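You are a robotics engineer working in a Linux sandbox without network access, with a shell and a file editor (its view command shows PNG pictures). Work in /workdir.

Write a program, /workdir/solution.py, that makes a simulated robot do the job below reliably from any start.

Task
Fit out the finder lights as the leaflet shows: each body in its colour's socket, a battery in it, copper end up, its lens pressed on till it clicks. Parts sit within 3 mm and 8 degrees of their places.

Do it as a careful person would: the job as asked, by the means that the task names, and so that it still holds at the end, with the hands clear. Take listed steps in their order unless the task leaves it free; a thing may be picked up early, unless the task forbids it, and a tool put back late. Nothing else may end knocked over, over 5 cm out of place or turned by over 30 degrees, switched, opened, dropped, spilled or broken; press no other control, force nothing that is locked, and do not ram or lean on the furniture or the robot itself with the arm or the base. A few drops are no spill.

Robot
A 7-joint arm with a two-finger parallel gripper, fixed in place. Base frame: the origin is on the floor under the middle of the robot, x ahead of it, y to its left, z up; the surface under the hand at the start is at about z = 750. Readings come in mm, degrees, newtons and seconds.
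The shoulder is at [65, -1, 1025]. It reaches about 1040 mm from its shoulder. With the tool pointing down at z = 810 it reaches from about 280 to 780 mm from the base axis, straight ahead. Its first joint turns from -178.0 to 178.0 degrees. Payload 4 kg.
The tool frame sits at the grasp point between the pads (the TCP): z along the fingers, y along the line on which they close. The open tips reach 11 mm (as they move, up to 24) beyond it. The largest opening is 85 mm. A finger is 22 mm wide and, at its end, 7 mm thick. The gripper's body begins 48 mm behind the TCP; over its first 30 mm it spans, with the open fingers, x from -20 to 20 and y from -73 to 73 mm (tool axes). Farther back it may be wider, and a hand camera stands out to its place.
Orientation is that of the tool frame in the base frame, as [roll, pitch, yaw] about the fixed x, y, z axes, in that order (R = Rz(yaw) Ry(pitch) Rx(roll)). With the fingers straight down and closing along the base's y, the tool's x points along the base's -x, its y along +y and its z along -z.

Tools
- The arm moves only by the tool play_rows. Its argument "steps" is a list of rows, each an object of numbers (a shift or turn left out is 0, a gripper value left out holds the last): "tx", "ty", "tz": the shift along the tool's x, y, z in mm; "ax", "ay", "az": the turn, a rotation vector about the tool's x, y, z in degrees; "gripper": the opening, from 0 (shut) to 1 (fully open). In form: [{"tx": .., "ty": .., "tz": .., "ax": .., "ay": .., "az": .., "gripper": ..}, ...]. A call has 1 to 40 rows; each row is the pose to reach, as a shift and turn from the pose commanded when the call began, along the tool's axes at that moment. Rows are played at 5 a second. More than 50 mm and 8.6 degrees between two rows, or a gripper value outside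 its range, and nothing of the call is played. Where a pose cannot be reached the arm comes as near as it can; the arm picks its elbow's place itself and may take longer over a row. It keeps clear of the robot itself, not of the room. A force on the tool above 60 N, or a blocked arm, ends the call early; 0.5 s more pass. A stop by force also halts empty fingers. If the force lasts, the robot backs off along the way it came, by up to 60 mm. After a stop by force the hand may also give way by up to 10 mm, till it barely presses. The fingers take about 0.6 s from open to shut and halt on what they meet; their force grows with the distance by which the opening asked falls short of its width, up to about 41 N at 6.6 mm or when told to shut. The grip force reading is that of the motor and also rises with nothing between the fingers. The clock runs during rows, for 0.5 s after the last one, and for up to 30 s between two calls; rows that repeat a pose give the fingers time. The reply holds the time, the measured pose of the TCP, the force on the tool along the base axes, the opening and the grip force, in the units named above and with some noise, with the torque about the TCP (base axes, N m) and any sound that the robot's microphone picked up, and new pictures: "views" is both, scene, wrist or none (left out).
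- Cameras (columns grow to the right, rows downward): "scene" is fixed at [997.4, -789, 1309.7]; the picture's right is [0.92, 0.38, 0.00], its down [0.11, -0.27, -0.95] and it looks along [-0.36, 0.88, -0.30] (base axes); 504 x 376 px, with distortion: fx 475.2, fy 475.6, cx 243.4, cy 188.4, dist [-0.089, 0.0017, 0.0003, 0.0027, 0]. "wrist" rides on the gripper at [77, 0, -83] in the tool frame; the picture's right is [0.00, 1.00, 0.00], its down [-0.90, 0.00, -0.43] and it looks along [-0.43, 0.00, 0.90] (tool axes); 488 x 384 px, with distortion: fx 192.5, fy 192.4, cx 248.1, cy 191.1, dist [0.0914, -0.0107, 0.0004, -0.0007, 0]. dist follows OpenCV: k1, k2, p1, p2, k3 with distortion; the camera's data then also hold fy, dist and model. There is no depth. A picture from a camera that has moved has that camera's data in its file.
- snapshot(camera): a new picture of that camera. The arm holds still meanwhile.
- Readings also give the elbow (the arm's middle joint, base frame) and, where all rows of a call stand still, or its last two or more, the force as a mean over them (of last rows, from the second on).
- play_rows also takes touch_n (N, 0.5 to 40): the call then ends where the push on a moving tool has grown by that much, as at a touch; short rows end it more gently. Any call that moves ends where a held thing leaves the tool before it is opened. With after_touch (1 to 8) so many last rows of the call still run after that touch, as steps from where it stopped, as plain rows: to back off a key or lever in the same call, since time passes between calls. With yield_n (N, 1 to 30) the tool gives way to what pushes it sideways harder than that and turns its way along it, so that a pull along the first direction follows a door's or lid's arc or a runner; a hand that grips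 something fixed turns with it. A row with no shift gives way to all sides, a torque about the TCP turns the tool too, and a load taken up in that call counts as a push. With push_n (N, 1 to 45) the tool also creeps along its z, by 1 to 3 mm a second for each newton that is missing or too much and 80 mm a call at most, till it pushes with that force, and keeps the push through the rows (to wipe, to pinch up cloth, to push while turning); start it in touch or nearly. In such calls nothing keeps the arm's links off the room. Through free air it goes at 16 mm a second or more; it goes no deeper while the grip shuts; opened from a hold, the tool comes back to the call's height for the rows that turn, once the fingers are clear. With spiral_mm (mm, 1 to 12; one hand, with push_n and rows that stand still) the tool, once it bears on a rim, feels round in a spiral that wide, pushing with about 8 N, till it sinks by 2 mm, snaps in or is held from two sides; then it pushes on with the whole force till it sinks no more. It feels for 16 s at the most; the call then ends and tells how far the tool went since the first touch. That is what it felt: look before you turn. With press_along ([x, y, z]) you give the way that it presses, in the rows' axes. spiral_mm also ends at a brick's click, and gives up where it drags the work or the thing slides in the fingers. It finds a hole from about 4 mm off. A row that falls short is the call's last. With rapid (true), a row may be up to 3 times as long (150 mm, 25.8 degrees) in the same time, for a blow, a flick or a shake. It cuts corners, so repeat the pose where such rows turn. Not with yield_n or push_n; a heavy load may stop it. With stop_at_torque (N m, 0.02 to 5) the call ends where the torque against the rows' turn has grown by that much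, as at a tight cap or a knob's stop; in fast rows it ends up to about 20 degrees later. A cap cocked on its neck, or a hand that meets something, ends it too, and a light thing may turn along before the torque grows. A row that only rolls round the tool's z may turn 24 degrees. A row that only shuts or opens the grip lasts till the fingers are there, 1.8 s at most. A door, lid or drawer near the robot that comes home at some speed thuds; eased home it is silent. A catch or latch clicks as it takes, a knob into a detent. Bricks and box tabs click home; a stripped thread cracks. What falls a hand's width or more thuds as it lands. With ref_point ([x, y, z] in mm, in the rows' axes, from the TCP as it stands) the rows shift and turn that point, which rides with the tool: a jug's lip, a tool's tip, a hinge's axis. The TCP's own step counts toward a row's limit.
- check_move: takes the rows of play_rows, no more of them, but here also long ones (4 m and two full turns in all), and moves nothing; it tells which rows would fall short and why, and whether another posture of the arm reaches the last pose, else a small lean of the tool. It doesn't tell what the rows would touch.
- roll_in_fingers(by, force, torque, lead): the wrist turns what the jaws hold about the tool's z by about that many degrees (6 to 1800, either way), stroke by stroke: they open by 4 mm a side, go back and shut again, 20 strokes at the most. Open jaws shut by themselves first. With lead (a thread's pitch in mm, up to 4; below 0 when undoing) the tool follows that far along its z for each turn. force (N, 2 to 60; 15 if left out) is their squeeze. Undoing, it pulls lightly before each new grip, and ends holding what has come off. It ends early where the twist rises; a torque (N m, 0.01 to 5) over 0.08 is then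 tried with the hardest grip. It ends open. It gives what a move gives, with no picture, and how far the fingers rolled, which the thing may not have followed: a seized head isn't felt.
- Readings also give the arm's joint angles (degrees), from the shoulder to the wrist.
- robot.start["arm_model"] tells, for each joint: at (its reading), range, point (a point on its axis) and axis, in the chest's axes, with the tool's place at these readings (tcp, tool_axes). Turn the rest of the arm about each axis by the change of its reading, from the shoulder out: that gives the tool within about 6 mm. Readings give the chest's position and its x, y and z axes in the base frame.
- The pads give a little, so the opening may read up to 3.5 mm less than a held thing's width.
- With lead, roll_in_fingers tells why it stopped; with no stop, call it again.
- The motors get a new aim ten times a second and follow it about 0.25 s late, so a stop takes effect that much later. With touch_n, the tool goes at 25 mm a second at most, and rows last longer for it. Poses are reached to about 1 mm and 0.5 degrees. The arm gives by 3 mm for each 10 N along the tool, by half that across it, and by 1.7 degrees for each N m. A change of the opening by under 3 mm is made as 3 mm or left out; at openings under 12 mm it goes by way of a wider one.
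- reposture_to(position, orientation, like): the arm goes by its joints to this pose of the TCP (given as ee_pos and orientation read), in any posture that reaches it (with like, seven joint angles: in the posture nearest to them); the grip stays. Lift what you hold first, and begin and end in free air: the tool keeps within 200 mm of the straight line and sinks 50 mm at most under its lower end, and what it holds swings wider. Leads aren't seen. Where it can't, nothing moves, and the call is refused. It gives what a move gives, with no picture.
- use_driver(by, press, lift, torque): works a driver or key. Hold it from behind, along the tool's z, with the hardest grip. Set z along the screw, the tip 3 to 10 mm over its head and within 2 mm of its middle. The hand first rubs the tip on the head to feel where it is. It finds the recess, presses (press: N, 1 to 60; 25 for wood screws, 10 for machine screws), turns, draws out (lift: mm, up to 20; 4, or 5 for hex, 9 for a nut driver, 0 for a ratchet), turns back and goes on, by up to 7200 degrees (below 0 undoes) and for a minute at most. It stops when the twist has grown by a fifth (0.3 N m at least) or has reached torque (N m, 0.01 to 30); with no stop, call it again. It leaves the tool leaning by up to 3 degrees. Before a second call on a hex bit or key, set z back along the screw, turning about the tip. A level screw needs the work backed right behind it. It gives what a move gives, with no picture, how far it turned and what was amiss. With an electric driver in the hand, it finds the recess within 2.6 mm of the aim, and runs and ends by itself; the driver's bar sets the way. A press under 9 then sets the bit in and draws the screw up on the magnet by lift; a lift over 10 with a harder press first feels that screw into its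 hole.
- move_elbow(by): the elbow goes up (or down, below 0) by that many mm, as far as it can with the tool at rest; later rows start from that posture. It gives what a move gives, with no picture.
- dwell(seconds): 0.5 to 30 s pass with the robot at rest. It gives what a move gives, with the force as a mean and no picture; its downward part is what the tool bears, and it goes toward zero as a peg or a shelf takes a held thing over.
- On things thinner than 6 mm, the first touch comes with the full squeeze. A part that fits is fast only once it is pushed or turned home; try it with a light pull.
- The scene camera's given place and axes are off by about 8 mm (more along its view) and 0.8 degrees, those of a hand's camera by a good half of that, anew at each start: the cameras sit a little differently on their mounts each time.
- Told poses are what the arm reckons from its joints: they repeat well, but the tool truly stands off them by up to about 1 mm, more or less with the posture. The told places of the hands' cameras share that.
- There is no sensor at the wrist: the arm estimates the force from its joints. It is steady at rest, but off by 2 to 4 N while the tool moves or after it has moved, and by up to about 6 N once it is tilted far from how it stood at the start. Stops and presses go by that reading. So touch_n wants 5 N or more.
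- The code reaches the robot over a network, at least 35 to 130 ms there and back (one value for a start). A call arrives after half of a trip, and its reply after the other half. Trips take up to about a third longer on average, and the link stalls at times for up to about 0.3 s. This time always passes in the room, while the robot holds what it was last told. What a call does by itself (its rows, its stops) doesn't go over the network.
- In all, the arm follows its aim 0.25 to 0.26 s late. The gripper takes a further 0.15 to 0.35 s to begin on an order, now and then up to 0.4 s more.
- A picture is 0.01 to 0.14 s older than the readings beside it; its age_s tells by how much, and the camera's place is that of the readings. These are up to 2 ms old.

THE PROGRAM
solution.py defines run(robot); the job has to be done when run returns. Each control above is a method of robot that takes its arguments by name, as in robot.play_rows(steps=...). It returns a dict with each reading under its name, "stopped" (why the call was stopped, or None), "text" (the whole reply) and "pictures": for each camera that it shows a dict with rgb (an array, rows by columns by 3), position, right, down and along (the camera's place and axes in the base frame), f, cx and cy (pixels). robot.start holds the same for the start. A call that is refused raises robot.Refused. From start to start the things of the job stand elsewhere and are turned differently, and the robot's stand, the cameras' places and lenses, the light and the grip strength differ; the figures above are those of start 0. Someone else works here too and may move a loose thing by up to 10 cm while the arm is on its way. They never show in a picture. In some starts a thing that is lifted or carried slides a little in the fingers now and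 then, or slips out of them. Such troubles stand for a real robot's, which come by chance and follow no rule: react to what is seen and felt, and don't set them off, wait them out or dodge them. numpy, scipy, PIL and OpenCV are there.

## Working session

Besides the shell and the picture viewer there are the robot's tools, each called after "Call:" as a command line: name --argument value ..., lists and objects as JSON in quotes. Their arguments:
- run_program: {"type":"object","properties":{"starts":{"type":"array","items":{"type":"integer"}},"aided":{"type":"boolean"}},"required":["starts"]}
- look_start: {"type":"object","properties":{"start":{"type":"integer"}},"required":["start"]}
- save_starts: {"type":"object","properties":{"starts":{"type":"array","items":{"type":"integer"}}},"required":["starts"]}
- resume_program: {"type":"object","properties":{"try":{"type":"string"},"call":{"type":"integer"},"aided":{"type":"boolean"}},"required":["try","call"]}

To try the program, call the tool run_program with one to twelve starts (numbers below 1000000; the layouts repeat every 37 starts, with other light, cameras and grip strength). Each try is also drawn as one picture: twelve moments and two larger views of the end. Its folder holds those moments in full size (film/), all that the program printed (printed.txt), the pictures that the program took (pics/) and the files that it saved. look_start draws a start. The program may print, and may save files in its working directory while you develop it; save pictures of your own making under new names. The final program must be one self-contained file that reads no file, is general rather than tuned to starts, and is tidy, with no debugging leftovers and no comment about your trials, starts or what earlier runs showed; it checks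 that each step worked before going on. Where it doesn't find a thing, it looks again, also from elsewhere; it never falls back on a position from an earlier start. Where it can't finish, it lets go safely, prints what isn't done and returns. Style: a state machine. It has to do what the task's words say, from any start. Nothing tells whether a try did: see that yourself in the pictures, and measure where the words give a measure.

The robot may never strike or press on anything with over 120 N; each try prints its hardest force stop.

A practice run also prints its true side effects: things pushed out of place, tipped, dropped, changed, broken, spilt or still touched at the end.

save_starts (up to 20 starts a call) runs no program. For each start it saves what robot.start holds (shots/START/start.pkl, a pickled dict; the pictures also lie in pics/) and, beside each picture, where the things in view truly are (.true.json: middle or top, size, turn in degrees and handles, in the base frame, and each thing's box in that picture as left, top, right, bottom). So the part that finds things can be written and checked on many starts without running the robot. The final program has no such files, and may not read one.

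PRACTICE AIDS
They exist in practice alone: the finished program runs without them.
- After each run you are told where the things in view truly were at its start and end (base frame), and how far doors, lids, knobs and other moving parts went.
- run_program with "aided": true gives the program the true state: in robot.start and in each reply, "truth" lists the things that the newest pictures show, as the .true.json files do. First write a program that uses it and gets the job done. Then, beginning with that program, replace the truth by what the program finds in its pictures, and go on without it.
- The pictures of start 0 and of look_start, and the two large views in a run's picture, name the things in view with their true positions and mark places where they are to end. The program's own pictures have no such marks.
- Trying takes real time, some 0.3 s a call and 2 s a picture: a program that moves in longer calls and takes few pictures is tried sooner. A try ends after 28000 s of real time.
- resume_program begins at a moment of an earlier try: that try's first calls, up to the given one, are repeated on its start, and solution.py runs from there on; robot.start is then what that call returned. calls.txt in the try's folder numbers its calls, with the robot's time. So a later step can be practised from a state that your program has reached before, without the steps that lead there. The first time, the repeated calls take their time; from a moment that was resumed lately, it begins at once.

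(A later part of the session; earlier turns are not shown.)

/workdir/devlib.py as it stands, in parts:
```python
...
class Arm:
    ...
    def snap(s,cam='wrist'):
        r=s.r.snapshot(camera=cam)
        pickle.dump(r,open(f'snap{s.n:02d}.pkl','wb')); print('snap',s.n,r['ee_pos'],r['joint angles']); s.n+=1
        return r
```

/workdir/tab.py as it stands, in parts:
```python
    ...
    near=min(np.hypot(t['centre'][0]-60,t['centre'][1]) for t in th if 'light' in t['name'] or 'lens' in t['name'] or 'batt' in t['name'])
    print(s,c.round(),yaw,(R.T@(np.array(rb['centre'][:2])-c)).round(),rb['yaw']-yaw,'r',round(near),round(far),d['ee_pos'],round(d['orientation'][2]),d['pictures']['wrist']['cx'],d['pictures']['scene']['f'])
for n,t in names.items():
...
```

Call:
run_program --starts '[5]' --aided true

```text
start 5: the program crashed; ended at 6 s after 3 calls; force stops 0; side effects: none; picture: runs/005_start5/film.png
truly, at the start (base frame, mm): red light body middle [502.0, 459.0, 774.0], turned -55.0 degrees; battery middle [438.0, 338.0, 778.0], turned 0.0 degrees; yellow light body middle [440.0, 426.0, 774.0], turned -140.0 degrees; battery middle [438.0, 294.0, 778.0], turned 0.0 degrees; green light body middle [563.0, 490.0, 774.0], turned -10.0 degrees; battery middle [438.0, 250.0, 778.0], turned 0.0 degrees; blue light body middle [440.0, 487.0, 774.0], turned -110.0 degrees; battery middle [438.0, 206.0, 778.0], turned 0.0 degrees; purple light body middle [563.0, 425.0, 774.0], turned -165.0 degrees; battery middle [438.0, 162.0, 778.0], turned 0.0 degrees; red lens middle [438.0, 72.0, 767.0], turned 0.0 degrees; yellow lens middle [562.0, 12.0, 767.0], turned 0.0 degrees; green lens middle [438.0, 12.0, 767.0], turned 0.0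 degrees; blue lens middle [500.0, 42.0, 767.0], turned 0.0 degrees; purple lens middle [562.0, 72.0, 767.0], turned 0.0 degrees; charging dock middle [552.0, 250.0, 769.0], turned -90.0 degrees
truly, at the end (base frame, mm): red light body middle [502.0, 459.0, 774.0], turned -55.0 degrees; battery middle [438.0, 338.0, 778.0], turned 0.0 degrees; yellow light body middle [440.0, 426.0, 774.0], turned -140.0 degrees; battery middle [438.0, 294.0, 778.0], turned 0.0 degrees; green light body middle [563.0, 490.0, 774.0], turned -10.0 degrees; battery middle [438.0, 250.0, 778.0], turned 0.0 degrees; blue light body middle [440.0, 487.0, 774.0], turned -110.0 degrees; battery middle [438.0, 206.0, 778.0], turned 0.0 degrees; purple light body middle [563.0, 425.0, 774.0], turned -165.0 degrees; battery middle [438.0, 162.0, 778.0], turned 0.0 degrees; red lens middle [438.0, 72.0, 767.0], turned 0.0 degrees; yellow lens middle [562.0, 12.0, 767.0], turned 0.0 degrees; green lens middle [438.0, 12.0, 767.0], turned 0.0 degrees; blue lens middle [500.0, 42.0, 767.0], turned 0.0 degrees; purple lens middle [562.0, 72.0, 767.0], turned 0.0 degrees; charging dock middle [552.0, 250.0, 769.0], turned -90.0 degrees
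go [560. 250. 950.] None err [-0.4  0.2 -0.4] [-0.2  0.1  0.2] F [-1.9, -0.8, 2.2] gap 85.2 0.0 t 3.0  
go [560. 250. 900.] None err [ 0.2  0.5 -0.2] [-0.   0.2  0.2] F [-1.5, -1.3, 2.2] gap 85.2 0.1 t 6.1  
Traceback (most recent call last):
  File "solution.py", line 42, in run
    a.go([560,250,900],down(0),hold=1); a.snap()
                                        ~~~~~~^^
  File "solution.py", line 36, in snap
    pickle.dump(r,open(f'snap{s.n:02d}.pkl','wb')); print('snap',s.n,r['ee_pos'],r['joint angles']); s.n+=1
                                                                     ~^^^^^^^^^^
KeyError: 'ee_pos'
```

```bash
cd /workdir; python3 - <<'E'
import pickle
r=pickle.load(open('runs/005_start5/snap00.pkl','rb'))
print({k:v for k,v in r.items() if k!='pictures'}); print({k:v for k,v in r['pictures']['wrist'].items() if k!='rgb'})
for f in ('devlib.py','solution.py'):
    s=open(f).read()
    s=s.replace("r=s.r.snapshot(camera=cam)\n","r={**s.last,**s.r.snapshot(camera=cam)}\n")
    open(f,'w').write(s)
E
```

```text
{'stopped': None, 'text': 'taken', 'taken': '', 'truth': [{'name': 'red light body', 'centre': [502.0, 459.0, 774.0], 'size': [25.0, 30.0, 41.0], 'yaw': -55.0, 'tilt': 0, 'foot_top_z': [754.0, 795.0]}, {'name': 'battery', 'centre': [438.0, 338.0, 778.0], 'size': [14.0, 14.0, 43.0], 'yaw': 0.0, 'tilt': 0, 'foot_top_z': [756.0, 799.0]}, {'name': 'yellow light body', 'centre': [440.0, 426.0, 774.0], 'size': [25.0, 30.0, 41.0], 'yaw': -140.0, 'tilt': 0, 'foot_top_z': [754.0, 795.0]}, {'name': 'battery', 'centre': [438.0, 294.0, 778.0], 'size': [14.0, 14.0, 43.0], 'yaw': 0.0, 'tilt': 0, 'foot_top_z': [756.0, 799.0]}, {'name': 'green light body', 'centre': [563.0, 490.0, 774.0], 'size': [25.0, 30.0, 41.0], 'yaw': -10.0, 'tilt': 0, 'foot_top_z': [754.0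, 795.0]}, {'name': 'battery', 'centre': [438.0, 250.0, 778.0], 'size': [14.0, 14.0, 43.0], 'yaw': 0.0, 'tilt': 0, 'foot_top_z': [756.0, 799.0]}, {'name': 'blue light body', 'centre': [440.0, 487.0, 774.0], 'size': [25.0, 30.0, 41.0], 'yaw': -110.0, 'tilt': 0, 'foot_top_z': [754.0, 795.0]}, {'name': 'battery', 'centre': [438.0, 206.0, 778.0], 'size': [14.0, 14.0, 43.0], 'yaw': 0.0, 'tilt': 0, 'foot_top_z': [756.0, 799.0]}, {'name': 'purple light body', 'centre': [563.0, 425.0, 774.0], 'size': [25.0, 30.0, 41.0], 'yaw': -165.0, 'tilt': 0, 'foot_top_z': [754.0, 795.0]}, {'name': 'battery', 'centre': [438.0, 162.0, 778.0], 'size': [14.0, 14.0, 43.0], 'yaw': 0.0, 'tilt': 0, 'foot_top_z': [756.0, 799.0]}, {'name': 'red lens', 'centre': [438.0, 72.0, 767.0], 'size': [26.0, 26.0, 26.0], 'yaw': 0.0, 'tilt': 0, 'foot_top_z': [754.0, 780.0]}, {'name': 'yellow lens', 'centre': [562.0, 12.0, 767.0], 'size': [26.0, 26.0, 26.0], 'yaw': 0.0, 'tilt': 0, 'foot_top_z': [754.0, 780.0]}, {'name': 'green lens', 'centre': [438.0, 12.0, 767.0], 'size': [26.0, 26.0, 26.0], 'yaw': 0.0, 'tilt': 0, 'foot_top_z': [754.0, 780.0]}, {'name': 'blue lens', 'centre': [500.0, 42.0, 767.0], 'size': [26.0, 26.0, 26.0], 'yaw': 0.0, 'tilt': 0, 'foot_top_z': [754.0, 780.0]}, {'name': 'purple lens', 'centre': [562.0, 72.0, 767.0], 'size': [26.0, 26.0, 26.0], 'yaw': 0.0, 'tilt': 0, 'foot_top_z': [754.0, 780.0]}, {'name': 'charging dock', 'centre': [552.0, 250.0, 769.0], 'size': [250.0, 72.0, 30.0], 'yaw': -90.0, 'tilt': 0, 'foot_top_z': [754.0, 784.0]}]}
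{'position': array([638.4, 250.6, 982.5]), 'right': array([ 0.0049, -1.    ,  0.0022]), 'down': array([-0.9016, -0.0035,  0.4326]), 'along': array([-0.4326, -0.0041, -0.9016]), 'f': 192.5, 'cx': 248.1, 'cy': 191.1, 'fy': 192.4, 'dist': array([ 0.0914, -0.0107,  0.0004, -0.0007,  0.    ]), 'model': 'radial', 'age_s': 0.031}
```

Call:
run_program --starts '[5]' --aided true

```text
start 5: the program ran to its end; ended at 94 s after 102 calls; force stops 0; side effects: none; picture: runs/006_start5/film.png
truly, at the start (base frame, mm): red light body middle [502.0, 459.0, 774.0], turned -55.0 degrees; battery middle [438.0, 338.0, 778.0], turned 0.0 degrees; yellow light body middle [440.0, 426.0, 774.0], turned -140.0 degrees; battery middle [438.0, 294.0, 778.0], turned 0.0 degrees; green light body middle [563.0, 490.0, 774.0], turned -10.0 degrees; battery middle [438.0, 250.0, 778.0], turned 0.0 degrees; blue light body middle [440.0, 487.0, 774.0], turned -110.0 degrees; battery middle [438.0, 206.0, 778.0], turned 0.0 degrees; purple light body middle [563.0, 425.0, 774.0], turned -165.0 degrees; battery middle [438.0, 162.0, 778.0], turned 0.0 degrees; red lens middle [438.0, 72.0, 767.0], turned 0.0 degrees; yellow lens middle [562.0, 12.0, 767.0], turned 0.0 degrees; green lens middle [438.0, 12.0, 767.0], turned 0.0 degrees; blue lens middle [500.0, 42.0, 767.0], turned 0.0 degrees; purple lens middle [562.0, 72.0, 767.0], turned 0.0 degrees; charging dock middle [552.0, 250.0, 769.0], turned -90.0 degrees
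truly, at the end (base frame, mm): red light body middle [555.0, 347.0, 786.0], turned -86.0 degrees; battery middle [572.0, 335.0, 806.0], turned -2.0 degrees; yellow light body middle [440.0, 426.0, 774.0], turned -140.0 degrees; battery middle [438.0, 294.0, 778.0], turned 0.0 degrees; green light body middle [563.0, 490.0, 774.0], turned -10.0 degrees; battery middle [438.0, 250.0, 778.0], turned 0.0 degrees; blue light body middle [440.0, 487.0, 774.0], turned -110.0 degrees; battery middle [438.0, 206.0, 778.0], turned 0.0 degrees; purple light body middle [563.0, 426.0, 774.0], turned -165.0 degrees; battery middle [438.0, 162.0, 778.0], turned 0.0 degrees; red lens middle [574.0, 337.0, 820.0], turned -6.0 degrees; yellow lens middle [562.0, 12.0, 767.0], turned 0.0 degrees; green lens middle [438.0, 12.0, 767.0], turned 0.0 degrees; blue lens middle [500.0, 42.0, 767.0], turned 0.0 degrees; purple lens middle [562.0, 72.0, 767.0], turned 0.0 degrees; charging dock middle [552.0, 250.0, 769.0], turned -90.0 degrees
24.9 0.0 t 74.8  ['mean force: [-0.87, -0.74, 0.31]']
snap 30 [561.5, 337.6, 842.7] [40.6, 50.4, 14.2, 67.1, -12.3, 63.8, -25.9]
go [562. 338. 860.] 45 err [-2.3  0.5 -0.9] [ 0.7  0.5 -0.1] F [1.3, 0.3, 0.4] gap 44.7 0.0 t 76.2  
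snap 31 [559.7, 338.5, 859.1] [40.8, 49.2, 14.3, 66.3, -12.0, 65.7, -26.2]
go [438.  72. 860.] None err [-3.3  0.6 -1.5] [ 0.5  0.5 -0.2] F [1.2, 0.6, -2.1] gap 44.7 0.0 t 78.6  
snap 32 [434.7, 72.6, 858.5] [21.2, 25.0, 13.9, 114.9, -8.9, 41.0, -1.8]
go [438.  72. 810.] None err [-3.7  2.  -1.5] [ 0.4  0.6 -0.1] F [-1.2, -0.2, 3.6] gap 44.7 0.2 t 79.9  
snap 33 [434.3, 74.0, 808.5] [19.6, 31.1, 11.7, 117.7, -11.2, 32.3, 0.0]
go [438.  72. 781.] None err [-4.4  1.6 -2.2] [ 0.4  0.6 -0.2] F [0.8, 0.4, -0.9] gap 44.7 0.1 t 80.9  
snap 34 [433.6, 73.6, 778.8] [18.3, 35.0, 10.1, 118.9, -12.5, 27.1, 1.2]
go [438.  72. 781.] 0 err [-4.3  1.7 -2. ] [ 0.4  0.6 -0.2] F [0.9, 0.4, -0.8] gap 25.5 24.8 t 82.7  ['mean force: [0.91, 0.46, -0.79]']
snap 35 [433.7, 73.7, 779.0] [18.3, 35.0, 10.1, 118.9, -12.5, 27.1, 1.2]
go [438.  72. 870.] None err [-3.4  1.3 -1.4] [ 0.4  0.5 -0.2] F [1.1, 0.7, -0.9] gap 25.5 24.2 t 83.9  
snap 36 [434.6, 73.3, 868.6] [22.7, 23.9, 15.6, 114.3, -9.1, 42.9, -1.6]
go [562. 338. 860.] None err [-2.7  0.8 -1.1] [ 0.4  0.6 -0.1] F [-1.5, -0.1, -0.2] gap 25.5 24.5 t 86.3  
snap 37 [559.3, 338.8, 858.9] [40.4, 49.3, 13.3, 66.1, -10.9, 65.8, -27.1]
go [562. 338. 810.] None err [-1.   1.7 41.1] [ 0.5  0.1 -0.2] F [0.5, -0.9, 2.9] gap 25.5 24.9 t 88.3 stopped in row 7: the force on the tool changed by as much as was asked; the commanded pose now lies on the row's line, as far along as the tool got ["stopped in row 7: the force on the tool changed by as much as was asked; the commanded pose now lies on the row's line, as far along as the tool got"]
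snap 38 [561.0, 339.7, 851.1] [40.5, 49.7, 13.3, 66.8, -10.9, 64.2, -27.2]
go [561.  339.7 851.1] None err [  3.9  -0.9 -21.8] [ 0.9 -0.2 -0.1] F [-2.1, -4.5, 29.8] gap 25.2 24.7 t 91.1  ['mean force: [-0.16, -2.3, 19.03]']
snap 39 [564.9, 338.8, 829.3] [39.6, 51.2, 12.5, 68.0, -11.5, 60.9, -26.4]
go [564.9 338.8 829.3] 36 err [0.2 0.  0.5] [0. 0. 0.] F [-0.8, 0.8, -0.9] gap 36.3 0.1 t 93.3  ['mean force: [-0.81, 0.68, -0.5]']
snap 40 [565.1, 338.8, 829.8] [39.6, 51.0, 12.4, 68.1, -11.5, 60.9, -26.3]
go [562. 338. 870.] None err [ -4.9   1.  -20.5] [-0.8  0.7 -0. ] F [1.6, 1.7, -1.7] gap 36.3 0.0 t 94.4  
snap 41 [557.1, 339.0, 849.5] [40.2, 49.6, 12.7, 67.3, -10.8, 64.2, -27.3]
```

```bash
cd /workdir; cut -c1-260 runs/006_start5/printed.txt | sed -n 1,84p
```

```text
go [560. 250. 950.] None err [-0.1  0.2 -0.4] [-0.1  0.3 -0.2] F [-1.2, -0.7, 2.4] gap 85.2 0.0 t 3.0  
go [560. 250. 900.] None err [-0.1 -0.2 -0.1] [-0.1  0.2  0. ] F [-0.2, -1.0, 1.1] gap 85.2 0.1 t 6.1  
snap 0 [559.9, 249.8, 899.9] [37.0, 41.5, 19.7, 74.8, -14.1, 66.2, -16.2]
go [562. 250. 830.] None err [-0.2 -0.2  0.1] [-0.1  0.2  0.1] F [-1.8, 0.8, 0.0] gap 85.2 0.1 t 7.4  
snap 1 [561.8, 249.8, 830.1] [37.0, 46.7, 19.5, 79.1, -16.7, 57.3, -14.0]
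go [540. 250. 830.] None err [-0.5  0.1 -0.3] [ 0.  -0.   0.1] F [0.3, 0.8, 0.7] gap 85.2 0.0 t 9.0  
snap 2 [539.5, 250.1, 829.7] [55.1, 38.0, 28.8, 109.4, -12.6, 15.3, -23.3]
go [562. 250. 850.] None err [-0.1  0.1 -0.1] [ 0.1 -0.3  0.2] F [0.9, 0.1, 0.7] gap 85.2 0.1 t 11.7  
snap 3 [561.9, 250.1, 849.9] [25.8, 44.2, -1.1, 78.0, 0.9, 57.5, 33.2]
go [562. 250. 850.] None err [-0.2 -0.1 -0.5] [-0.1  0.1  0.3] F [-1.1, -0.6, 1.3] gap 85.2 0.1 t 14.1  
snap 4 [561.8, 249.9, 849.5] [17.2, 45.9, -17.0, 77.0, 14.2, 59.2, 83.7]
go [562. 250. 850.] None err [-0.5  0.5 -0.2] [0.2 0.  0. ] F [0.0, 2.0, 1.1] gap 85.2 0.0 t 17.9  
snap 5 [561.5, 250.5, 849.8] [33.9, 44.6, 14.0, 78.1, -11.7, 58.7, -17.7]
go [562. 250. 850.] None err [-0.2  0.  -0.1] [-0.1 -0.1  0.1] F [-1.6, 1.3, 0.1] gap 85.2 0.0 t 20.4  
snap 6 [561.8, 250.0, 849.9] [42.6, 46.5, 30.2, 78.5, -24.5, 61.4, -68.4]
go [562. 250. 850.] None err [-0.5  0.  -0.5] [ 0.1 -0.3 -0.1] F [-0.2, 1.2, 1.3] gap 85.2 0.1 t 22.8  
snap 7 [561.5, 250.0, 849.5] [49.3, 49.6, 43.8, 79.2, -35.6, 65.0, -120.9]
go [562. 250. 850.] None err [ 0.   0.1 -0.1] [-0.1  0.1  0.2] F [-1.6, 0.3, 0.5] gap 85.2 0.0 t 26.7  
go [562.3 250.  850. ] None err [-0.5  0.2 -0.2] [-0.1  0.1  0.1] F [-1.8, 0.3, 0.5] gap 85.2 0.1 t 27.5  
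go [562.6 250.  850. ] None err [-0.7  0.2 -0.1] [-0.1  0.1  0.1] F [-1.9, 0.2, 0.4] gap 85.2 0.0 t 28.2  
go [562.9 250.  850. ] None err [-0.6  0.3  0. ] [-0.1  0.1  0.1] F [-1.5, 0.4, 1.7] gap 85.2 0.1 t 29.0  
go [562.6 250.  850. ] None err [-0.2  0.3  0.1] [-0.1  0.1  0.1] F [-1.3, 0.3, 1.7] gap 85.2 0.0 t 29.8  
go [562.3 250.  850. ] None err [0.1 0.3 0. ] [-0.1  0.1  0.1] F [-1.4, 0.3, 1.4] gap 85.2 0.0 t 30.5  
go [562. 250. 850.] None err [0.4 0.3 0. ] [-0.1  0.1  0.1] F [-1.2, 0.4, 1.4] gap 85.2 0.0 t 31.3  
go [562.  250.3 850. ] None err [0.4 0.  0.1] [-0.1  0.1  0.1] F [-1.2, 0.3, 1.5] gap 85.2 0.2 t 32.1  
go [562.  250.6 850. ] None err [-0.6  0.2  0. ] [-0.1  0.1  0.1] F [0.3, 0.9, 0.6] gap 85.2 0.1 t 32.8  
go [562.  250.9 850. ] None err [-0.5 -0.2  0.1] [-0.1  0.1  0.1] F [0.2, 0.8, 0.6] gap 85.2 0.0 t 33.6  
go [562. 250. 850.] None err [-0.5  0.7  0. ] [-0.1  0.1  0.1] F [0.3, 0.8, 0.5] gap 85.2 0.1 t 34.4  
go [562. 250. 840.] None err [-0.3 -0.5 -0.2] [-0.1  0.1  0.1] F [-1.1, 1.0, 1.4] gap 85.2 0.2 t 35.1  
go [562. 250. 830.] None err [-0.5  0.4  0. ] [-0.1  0.1  0.1] F [0.0, 0.6, 2.2] gap 85.2 0.2 t 35.9  
go [562. 250. 829.] None err [ 0.5  0.1 -0.1] [-0.1  0.1  0.1] F [0.7, 0.3, 2.0] gap 85.2 0.1 t 36.7  
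go [562. 250. 850.] 40 err [0.2 0.2 0.2] [ 0.  -0.1  0.1] F [0.0, 0.9, -0.2] gap 40.5 0.0 t 37.9  
snap 8 [562.2, 250.2, 850.2] [34.2, 44.5, 14.2, 78.1, -11.6, 58.7, -17.7]
go [562. 250. 850.] 25 err [0.2 0.2 0.1] [ 0.  -0.1  0.1] F [-0.2, 0.8, -0.1] gap 25.5 0.1 t 39.0  ['mean force: [-0.21, 0.82, -0.24]']
snap 9 [562.2, 250.2, 850.1] [34.2, 44.6, 14.2, 78.1, -11.6, 58.7, -17.7]
go [562. 250. 850.] 14 err [0.2 0.2 0.2] [ 0.  -0.1  0.1] F [-0.3, 0.8, -0.3] gap 14.4 0.1 t 40.2  ['mean force: [-0.23, 0.82, -0.23]']
snap 10 [562.2, 250.2, 850.2] [34.2, 44.6, 14.2, 78.1, -11.6, 58.7, -17.7]
go [562. 250. 850.] 0 err [0.2 0.2 0.2] [ 0.  -0.1  0.1] F [-0.1, 0.8, -0.2] gap 0.0 20.2 t 41.4  ['mean force: [-0.22, 0.83, -0.24]']
snap 11 [562.2, 250.2, 850.2] [34.2, 44.6, 14.2, 78.1, -11.6, 58.7, -17.7]
go [562. 250. 850.] 50 err [0.2 0.2 0.2] [ 0.  -0.1  0.1] F [-0.1, 0.9, -0.3] gap 50.7 0.1 t 42.9  ['mean force: [-0.21, 0.84, -0.24]']
go [500. 458. 850.] None err [-0.6  0.1 -0.2] [0. 0. 0.] F [-1.0, 1.1, -1.1] gap 50.4 0.1 t 45.0  
snap 12 [499.4, 458.1, 849.8] [49.0, 54.1, 7.0, 57.0, -6.1, 69.3, -7.6]
go [500. 458. 830.] None err [ 0.1 -0.2 -0.8] [ 0.1 -0.1  0. ] F [1.0, 0.5, -0.3] gap 50.4 0.0 t 46.0  
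snap 13 [500.1, 457.8, 829.2] [48.9, 55.3, 6.9, 58.3, -6.2, 66.7, -7.6]
go [500. 458. 830.] None err [-0.7 -0.4 -0.1] [-0.2 -0.  -0. ] F [0.8, 0.2, 0.4] gap 50.4 0.0 t 49.3  
snap 14 [499.3, 457.6, 829.9] [56.9, 56.7, 25.9, 58.6, -22.8, 69.2, -88.4]
go [500. 458. 801.] None err [-0.4  0.3  0.1] [-0.2 -0.1  0.1] F [1.3, 0.3, 0.8] gap 50.4 0.0 t 50.3  
snap 15 [499.6, 458.3, 801.1] [56.8, 58.7, 25.3, 59.9, -23.4, 66.0, -87.9]
go [500. 458. 830.] None err [ 0.  -0.5  0.2] [-0.2 -0.1  0.1] F [0.3, 0.6, 1.3] gap 50.4 0.0 t 51.4  
go [500. 458. 830.] None err [-0.3 -0.1  0.3] [-0.2  0.1  0.2] F [0.9, -0.1, 0.5] gap 50.7 0.0 t 54.5  
go [500. 458. 802.] None err [-0.7 -0.2 -0.5] [-0.1 -0.1  0.1] F [0.2, 0.6, 1.8] gap 50.4 0.0 t 55.5  
snap 16 [499.3, 457.8, 801.5] [48.7, 57.2, 6.0, 59.6, -5.6, 63.5, -7.7]
go [500. 458. 802.] 0 err [-0.7 -0.2 -0.3] [-0.1 -0.1  0.1] F [0.0, 0.8, 1.2] gap 24.0 24.8 t 57.0  ['mean force: [0.06, 0.65, 1.49]']
snap 17 [499.3, 457.8, 801.7] [48.7, 57.2, 6.1, 59.6, -5.6, 63.5, -7.7]
go [500. 458. 860.] None err [-0.2  0.4 -0.5] [-0.1  0.   0.1] F [1.5, 1.7, -2.0] gap 24.0 24.7 t 58.0  
snap 18 [499.8, 458.4, 859.5] [48.6, 53.7, 6.1, 55.9, -5.1, 70.8, -8.1]
go [562. 338. 860.] None err [ 0.3 -0.3  0.2] [-0.3 -0.   0.2] F [0.5, 0.3, -0.2] gap 24.0 24.6 t 59.8  
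snap 19 [562.3, 337.7, 860.2] [40.9, 49.6, 14.9, 65.3, -12.1, 66.7, -26.0]
go [562. 338. 840.] None err [ 0.1 -0.1 -0.2] [-0.2 -0.   0.3] F [-1.3, -1.5, 0.4] gap 24.0 25.0 t 60.9  
snap 20 [562.1, 337.9, 839.8] [40.8, 50.9, 14.6, 66.6, -12.4, 64.1, -25.8]
go [562. 338. 800.] None err [ 0.8  0.4 31.7] [-0.2 -0.   0.3] F [-0.5, -0.2, 2.4] gap 24.0 25.1 t 62.4 stopped in row 4: the force on the tool changed by as much as was asked; the commanded pose now lies on the row's line, as far along as the tool got ["stopp
snap 21 [562.8, 338.4, 831.7] [40.7, 51.6, 14.4, 66.8, -12.4, 63.1, -25.7]
go [562.8 338.4 831.7] 36 err [-0.2 -0.1  0. ] [0. 0. 0.] F [-0.7, -0.2, 1.9] gap 36.3 0.0 t 63.7  ['mean force: [-0.74, -0.3, 1.97]']
snap 22 [562.6, 338.3, 831.7] [40.8, 51.6, 14.4, 66.9, -12.4, 63.1, -25.7]
go [562. 338. 850.] None err [-1.  -1.  -0.5] [-0.1 -0.  -0. ] F [-0.1, 0.0, 0.4] gap 36.3 0.0 t 64.7  
snap 23 [561.0, 337.0, 849.5] [40.8, 50.1, 14.5, 66.4, -12.0, 65.1, -26.0]
go [438. 338. 850.] None err [-0.9  0.2  0.3] [ 0.  -0.1  0. ] F [1.2, 0.5, 0.0] gap 36.3 0.0 t 66.4  
snap 24 [437.1, 338.2, 850.3] [50.7, 38.5, 14.2, 90.6, -10.9, 52.4, -32.5]
go [438. 338. 807.] None err [-0.8 -0.2 -0.1] [0. 0. 0.] F [-0.5, -0.2, 0.9] gap 36.3 0.1 t 67.6  
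snap 25 [437.2, 337.8, 806.9] [49.9, 42.5, 13.1, 92.6, -11.9, 46.5, -31.7]
go [438. 338. 807.] 0 err [-0.9 -0.1  0.1] [0. 0. 0.] F [-0.5, -0.3, 1.1] gap 14.1 24.2 t 68.9  ['mean force: [-0.45, -0.27, 1.01]']
snap 26 [437.1, 337.9, 807.1] [49.9, 42.4, 13.1, 92.6, -11.9, 46.5, -31.6]
go [438. 338. 870.] None err [-0.6 -0.3  0.1] [-0.1 -0.  -0. ] F [-1.2, 0.7, -0.4] gap 14.1 24.4 t 69.9  
snap 27 [437.4, 337.7, 870.1] [50.6, 36.9, 14.2, 89.3, -10.1, 55.2, -33.1]
go [562. 338. 865.] None err [-0.8 -0.7  0.2] [0. 0. 0.] F [-0.2, -0.6, -0.8] gap 14.1 24.7 t 71.6  
snap 28 [561.2, 337.3, 865.2] [40.3, 49.1, 13.5, 65.3, -10.8, 66.9, -26.8]
go [562. 338. 810.] None err [ 1.6 -1.3 33.7] [-0.3 -0.6 -0.1] F [-1.6, -3.8, 2.0] gap 14.1 24.9 t 73.6 stopped in row 7: the force on the tool changed by as much as was asked; the commanded pose now lies on the row's line, as far along as the tool got ["stopp
snap 29 [563.6, 336.7, 843.7] [41.0, 50.5, 14.7, 66.8, -11.8, 63.9, -26.2]
go [563.6 336.7 843.7] 25 err [-2.1  0.9 -1. ] [ 0.7  0.5 -0.1] F [-0.3, 1.4, -0.3] gap 24.9 0.0 t 74.8  ['mean force: [-0.87, -0.74, 0.31]']
snap 30 [561.5, 337.6, 842.7] [40.6, 50.4, 14.2, 67.1, -12.3, 63.8, -25.9]
go [562. 338. 860.] 45 err [-2.3  0.5 -0.9] [ 0.7  0.5 -0.1] F [1.3, 0.3, 0.4] gap 44.7 0.0 t 76.2  
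snap 31 [559.7, 338.5, 859.1] [40.8, 49.2, 14.3, 66.3, -12.0, 65.7, -26.2]
go [438.  72. 860.] None err [-3.3  0.6 -1.5] [ 0.5  0.5 -0.2] F [1.2, 0.6, -2.1] gap 44.7 0.0 t 78.6  
snap 32 [434.7, 72.6, 858.5] [21.2, 25.0, 13.9, 114.9, -8.9, 41.0, -1.8]
```

```bash
cd /workdir; cat > crop.py <<'E'
import sys, pickle, cv2, numpy as np
def sheet(run, ids, box=(168,150,328,330), k=3, cols=4, out='v/a.png', gain=1.5):
    T=[]
    for i in ids:
        r=pickle.load(open(f'{run}/snap{i:02d}.pkl','rb'))
        im=list(r['pictures'].values())[0]['rgb'][box[1]:box[3],box[0]:box[2],::-1]
        im=np.clip(cv2.resize(im,None,fx=k,fy=k,interpolation=cv2.INTER_CUBIC)*gain,0,255).astype(np.uint8)
        cv2.putText(im,str(i),(5,20),0,.7,(255,255,0),2); T.append(im)
    while len(T)%cols: T.append(T[0]*0)
    cv2.imwrite(out,np.vstack([np.hstack(T[i:i+cols]) for i in range(0,len(T),cols)]))
E
python3 -c "
from crop import *
sheet('runs/006_start5',[12,13,14,15,16,17,18,19,20,21,22,23],box=(168,140,328,310))
sheet('runs/006_start5',[24,25,26,27,28,29,30,34,35,36,38,41],box=(168,140,328,310),out='v/b.png')"
```

```text
(no output)
```

View /workdir/v/a.png

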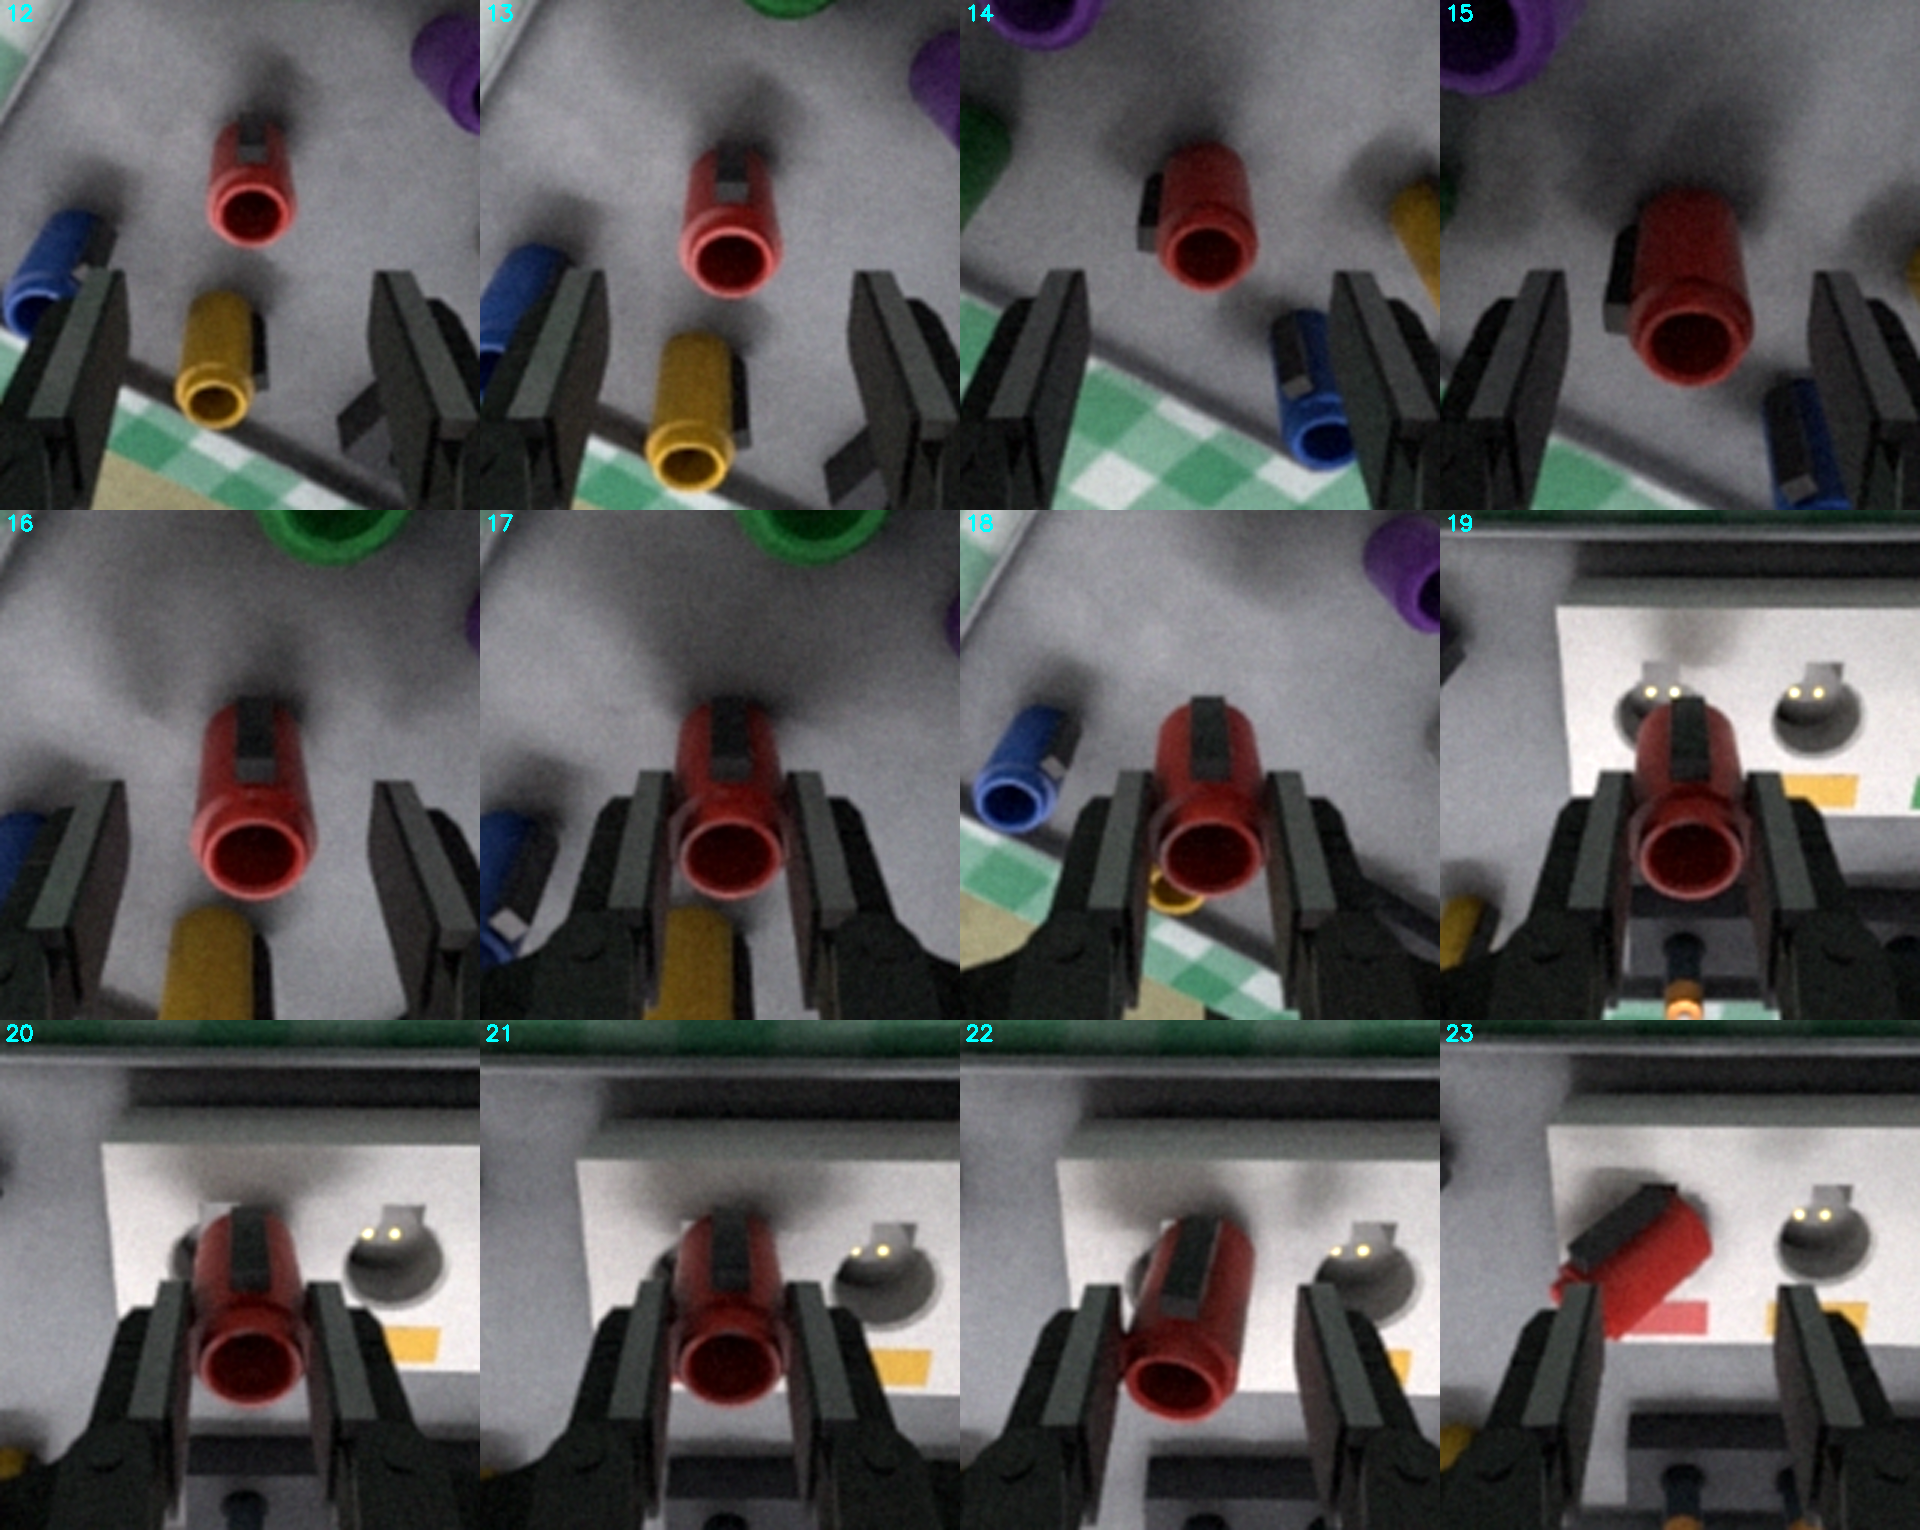

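View /workdir/v/b.png

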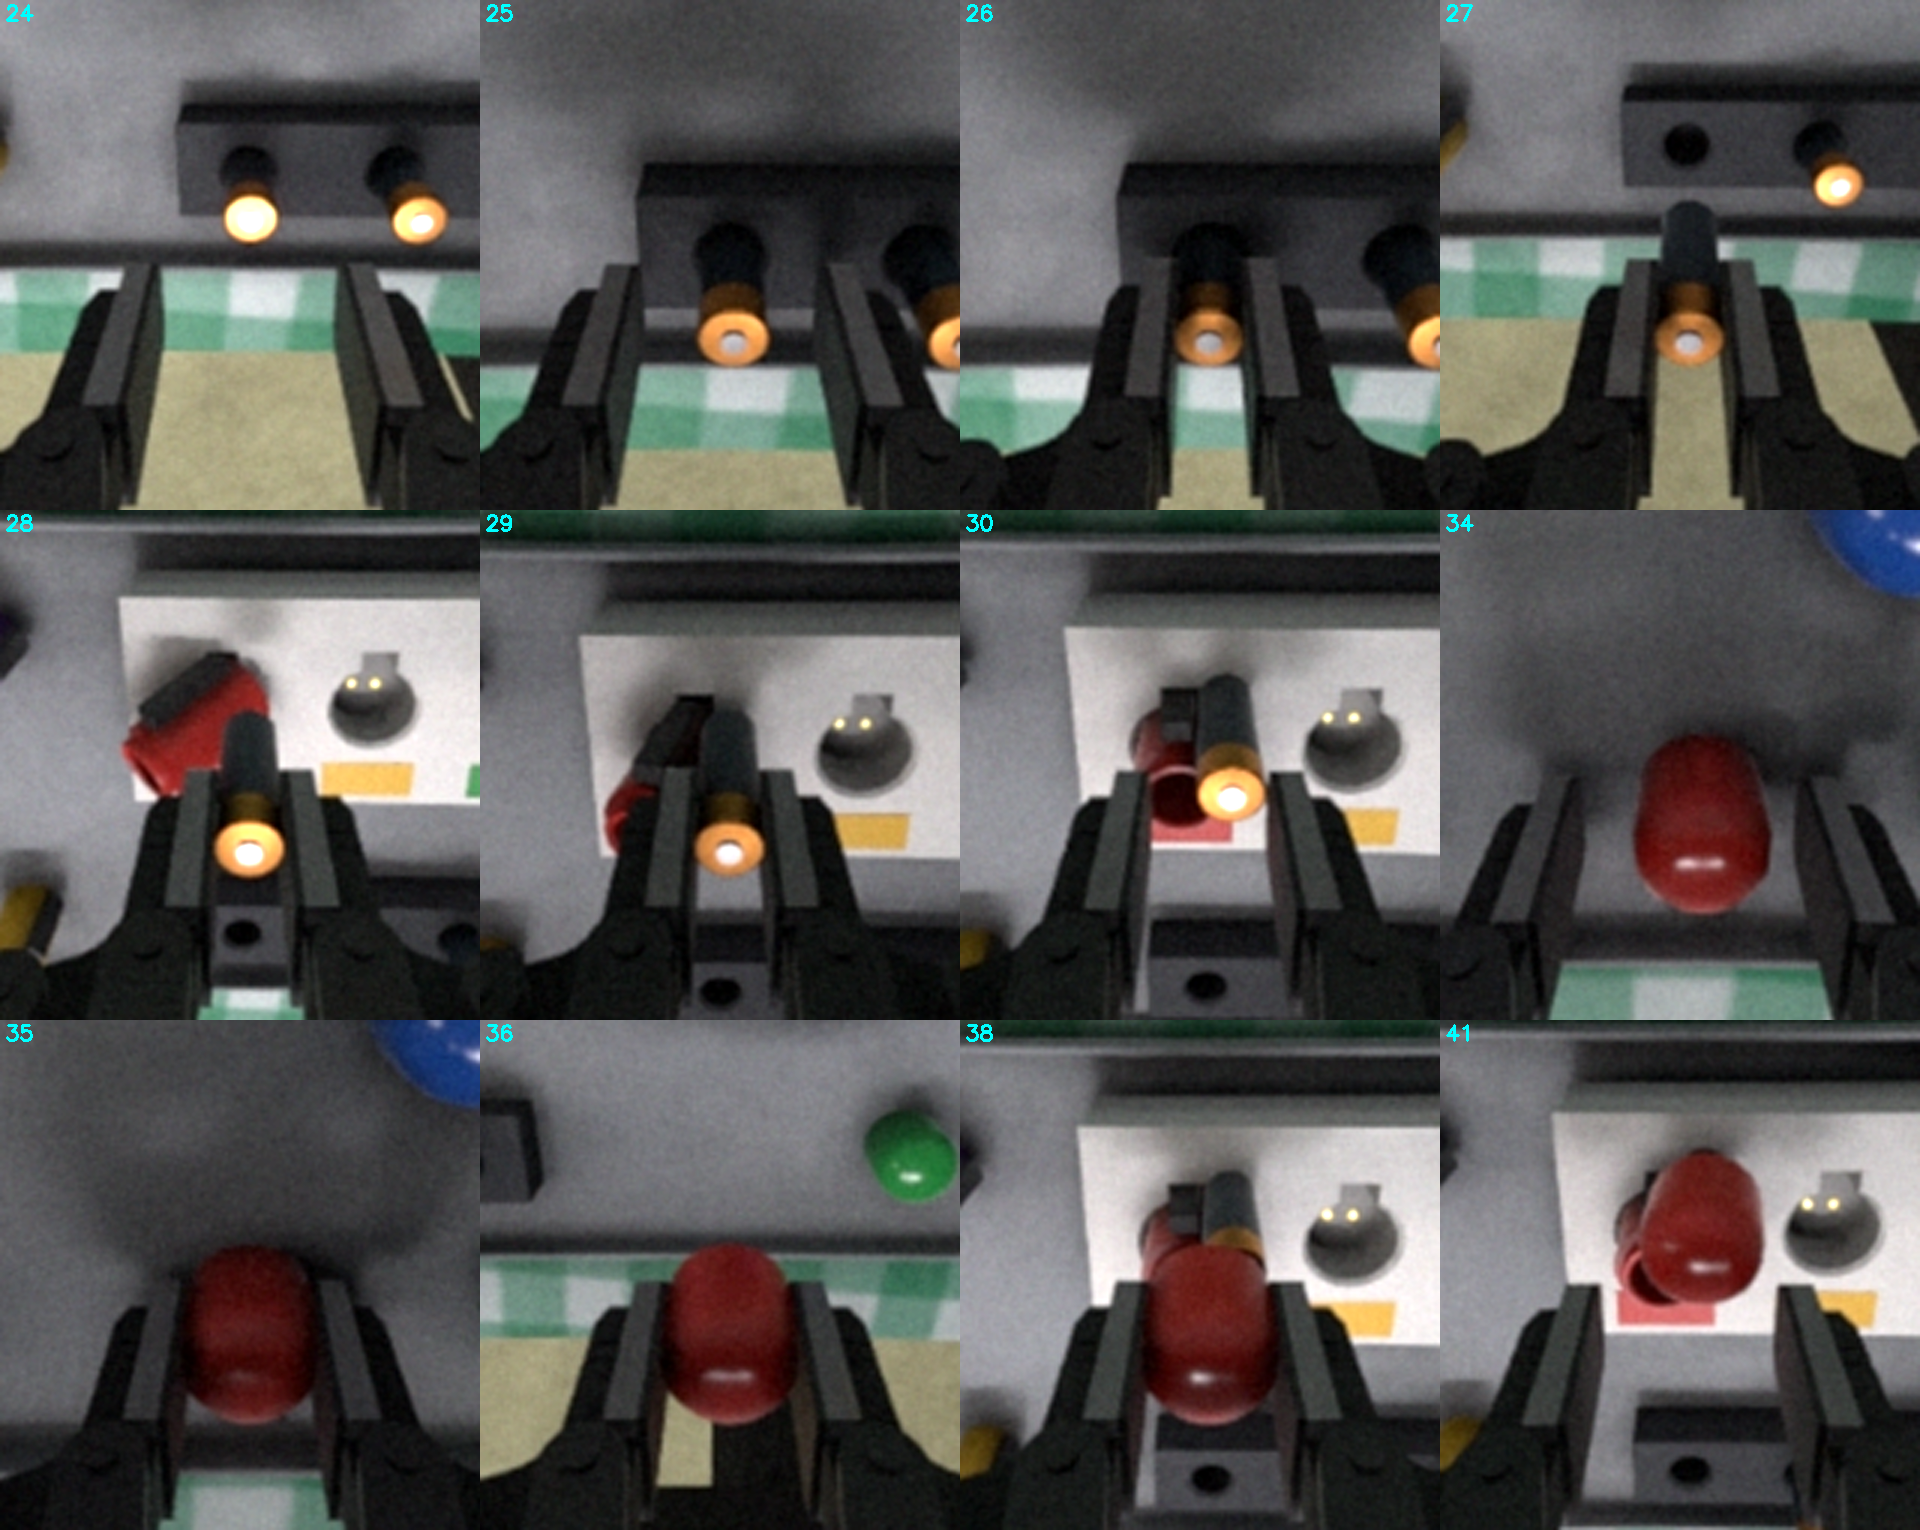

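```bash
cd /workdir; cat > colstat.py <<'E'
import pickle, json, numpy as np, cv2
def proj(p,P):
    X=np.array(P,float)-p['position']; c=np.array([X@p['right'],X@p['down'],X@p['along']])
    K=np.array([[p['f'],0,p['cx']],[0,p['fy'],p['cy']],[0,0,1]])
    return cv2.projectPoints(c[None],np.zeros(3),np.zeros(3),K,p['dist'])[0].ravel()
res={}
for s in range(37):
    d=pickle.load(open(f'shots/{s}/start.pkl','rb')); p=d['pictures']['wrist']
    th=json.load(open(f'shots/{s}/pics/000_wrist.true.json'))['things']
    im=cv2.GaussianBlur(p['rgb'].astype(np.float32),(0,0),1)
    hsv=cv2.cvtColor(im/255,cv2.COLOR_RGB2HSV)
    for t in th:
        if 'box' not in t or not ('lens' in t['name'] or 'body' in t['name'] or 'batt' in t['name']): continue
        l,u,r,b=t['box']; a=im[u:b,l:r].reshape(-1,3); h=hsv[u:b,l:r].reshape(-1,3)
        if len(a)<20: continue
        ch=a.max(1)-a.min(1); k=ch>0.75*ch.max()
        m=a[k].mean(0); hh=cv2.cvtColor((m/255)[None,None].astype(np.float32),cv2.COLOR_RGB2HSV).ravel()
        if ch.max()>25: res.setdefault(t['name'],[]).append([(hh[0]+30)%360-30,hh[1],hh[2]])
    bl=[t for t in th if t['name']=='red light body']
    g=p['rgb'].reshape(-1,3).astype(float)
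    noise=np.median(np.abs(p['rgb'][...,1].astype(np.float32)-cv2.medianBlur(p['rgb'][...,1],3)))
    if bl and s%2==0:
        a=np.radians(bl[0]['yaw']-35); P=np.array(bl[0]['centre'][:2])+np.array([np.cos(a),np.sin(a)])*90+np.array([-np.sin(a),np.cos(a)])*-20
        uv=proj(p,[*P,754]).astype(int)
        if 0<uv[0]<488 and 0<uv[1]<384: print(s,'tray',im[uv[1],uv[0]].round(),noise,end=' | ')
print()
for n,v in res.items():
    v=np.array(v); print(n,len(v),np.percentile(v,[2,50,98],axis=0).T.round(2).tolist())
E
python3 colstat.py
```

```text
0 tray [69. 68. 69.] 1.0 | 2 tray [81. 84. 85.] 0.0 | 4 tray [72. 77. 80.] 1.0 | 6 tray [69. 72. 74.] 0.0 | 8 tray [ 90.  96. 108.] 0.0 | 10 tray [78. 83. 87.] 1.0 | 12 tray [ 85.  93. 100.] 1.0 | 16 tray [76. 83. 84.] 1.0 | 18 tray [100. 107. 113.] 0.0 | 22 tray [70. 75. 79.] 0.0 | 24 tray [89. 92. 94.] 0.0 | 26 tray [68. 76. 82.] 1.0 | 28 tray [87. 91. 93.] 0.0 | 30 tray [56. 66. 73.] 1.0 | 32 tray [61. 64. 65.] 0.0 | 34 tray [65. 68. 71.] 1.0 | 36 tray [71. 81. 89.] 0.0 | 
red light body 25 [[-0.82, 1.65, 2.37], [0.71, 0.75, 0.79], [0.22, 0.3, 0.37]]
battery 159 [[27.12, 30.99, 34.63], [0.39, 0.51, 0.61], [0.21, 0.27, 0.45]]
yellow light body 25 [[41.07, 45.12, 49.85], [0.76, 0.8, 0.84], [0.25, 0.36, 0.46]]
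green light body 27 [[132.46, 136.6, 206.06], [0.58, 0.68, 0.73], [0.2, 0.24, 0.28]]
blue light body 24 [[219.55, 220.3, 222.09], [0.69, 0.76, 0.81], [0.26, 0.32, 0.38]]
purple light body 27 [[261.46, 268.72, 274.69], [0.52, 0.63, 0.66], [0.21, 0.26, 0.34]]
yellow lens 34 [[41.93, 45.2, 48.47], [0.71, 0.76, 0.8], [0.36, 0.47, 0.62]]
blue lens 37 [[219.61, 220.49, 221.79], [0.68, 0.71, 0.77], [0.34, 0.41, 0.57]]
purple lens 33 [[261.46, 268.0, 273.64], [0.51, 0.57, 0.61], [0.26, 0.34, 0.49]]
red lens 36 [[-0.62, 1.53, 2.79], [0.64, 0.69, 0.73], [0.34, 0.41, 0.54]]
green lens 34 [[132.66, 135.81, 140.52], [0.58, 0.62, 0.68], [0.28, 0.32, 0.42]]
```

```bash
cd /workdir; cat > vis0.py <<'E'
import numpy as np, cv2, pickle
from scipy.spatial.transform import Rotation as Rot
from scipy.optimize import least_squares
class View:
    def __init__(s,pic,mount=None):
        s.rgb=pic['rgb'].astype(np.float32)
        U,_,Vt=np.linalg.svd(np.column_stack([pic['right'],pic['down'],pic['along']])); s.R0=U@Vt; s.p0=np.array(pic['position'],float)
        s.f=np.array([pic['f'],pic.get('fy',pic['f'])]); s.c=np.array([pic['cx'],pic['cy']]); s.dist=np.array(pic['dist'],float)
        s.mount(np.zeros(6) if mount is None else mount)
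    def mount(s,m):
        s.p=s.p0+s.R0@m[:3]; s.R=s.R0@Rot.from_rotvec(np.radians(m[3:6])).as_matrix()
    def project(s,P):
        q=(np.asarray(P,float)-s.p)@s.R; z=np.maximum(q[...,2],1e-3); x=q[...,0]/z; y=q[...,1]/z
        k1,k2,p1,p2,k3=s.dist; r2=x*x+y*y; k=1+r2*(k1+r2*(k2+r2*k3))
        return np.stack([x*k+2*p1*x*y+p2*(r2+2*x*x),y*k+p1*(r2+2*y*y)+2*p2*x*y],-1)*s.f+s.c
    def ortho(s,origin,ex,ey,w,h,k):
        U,V=np.meshgrid(np.arange(-w,w+1e-6,1/k),np.arange(-h,h+1e-6,1/k))
        uv=s.project(np.array(origin)+U[...,None]*np.array(ex)+V[...,None]*np.array(ey)).astype(np.float32)
        return cv2.remap(s.rgb,uv[...,0],uv[...,1],cv2.INTER_CUBIC)
def load(run,i): return pickle.load(open(f'{run}/snap{i:02d}.pkl','rb'))
E
python3 - <<'E'
from vis0 import *
v=View(load('runs/006_start5',2)['pictures']['wrist'])
o=v.ortho([552,250,784],[0,-1,0],[-1,0,0],135,45,7)
o=np.clip(o*1.3,0,255).astype(np.uint8)[...,::-1].copy()
for u in range(-130,131,10): cv2.line(o,((u+135)*7,0),((u+135)*7,12),(0,255,255)); cv2.putText(o,str(u),((u+135)*7-10,25),0,.4,(0,255,255))
for u in range(-40,41,5): cv2.line(o,(0,(u+45)*7),(12,(u+45)*7),(0,255,255)); cv2.putText(o,str(-u),(14,(u+45)*7+4),0,.4,(0,255,255))
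cv2.imwrite('v/a.png',o)
E
```

```text
(no output)
```

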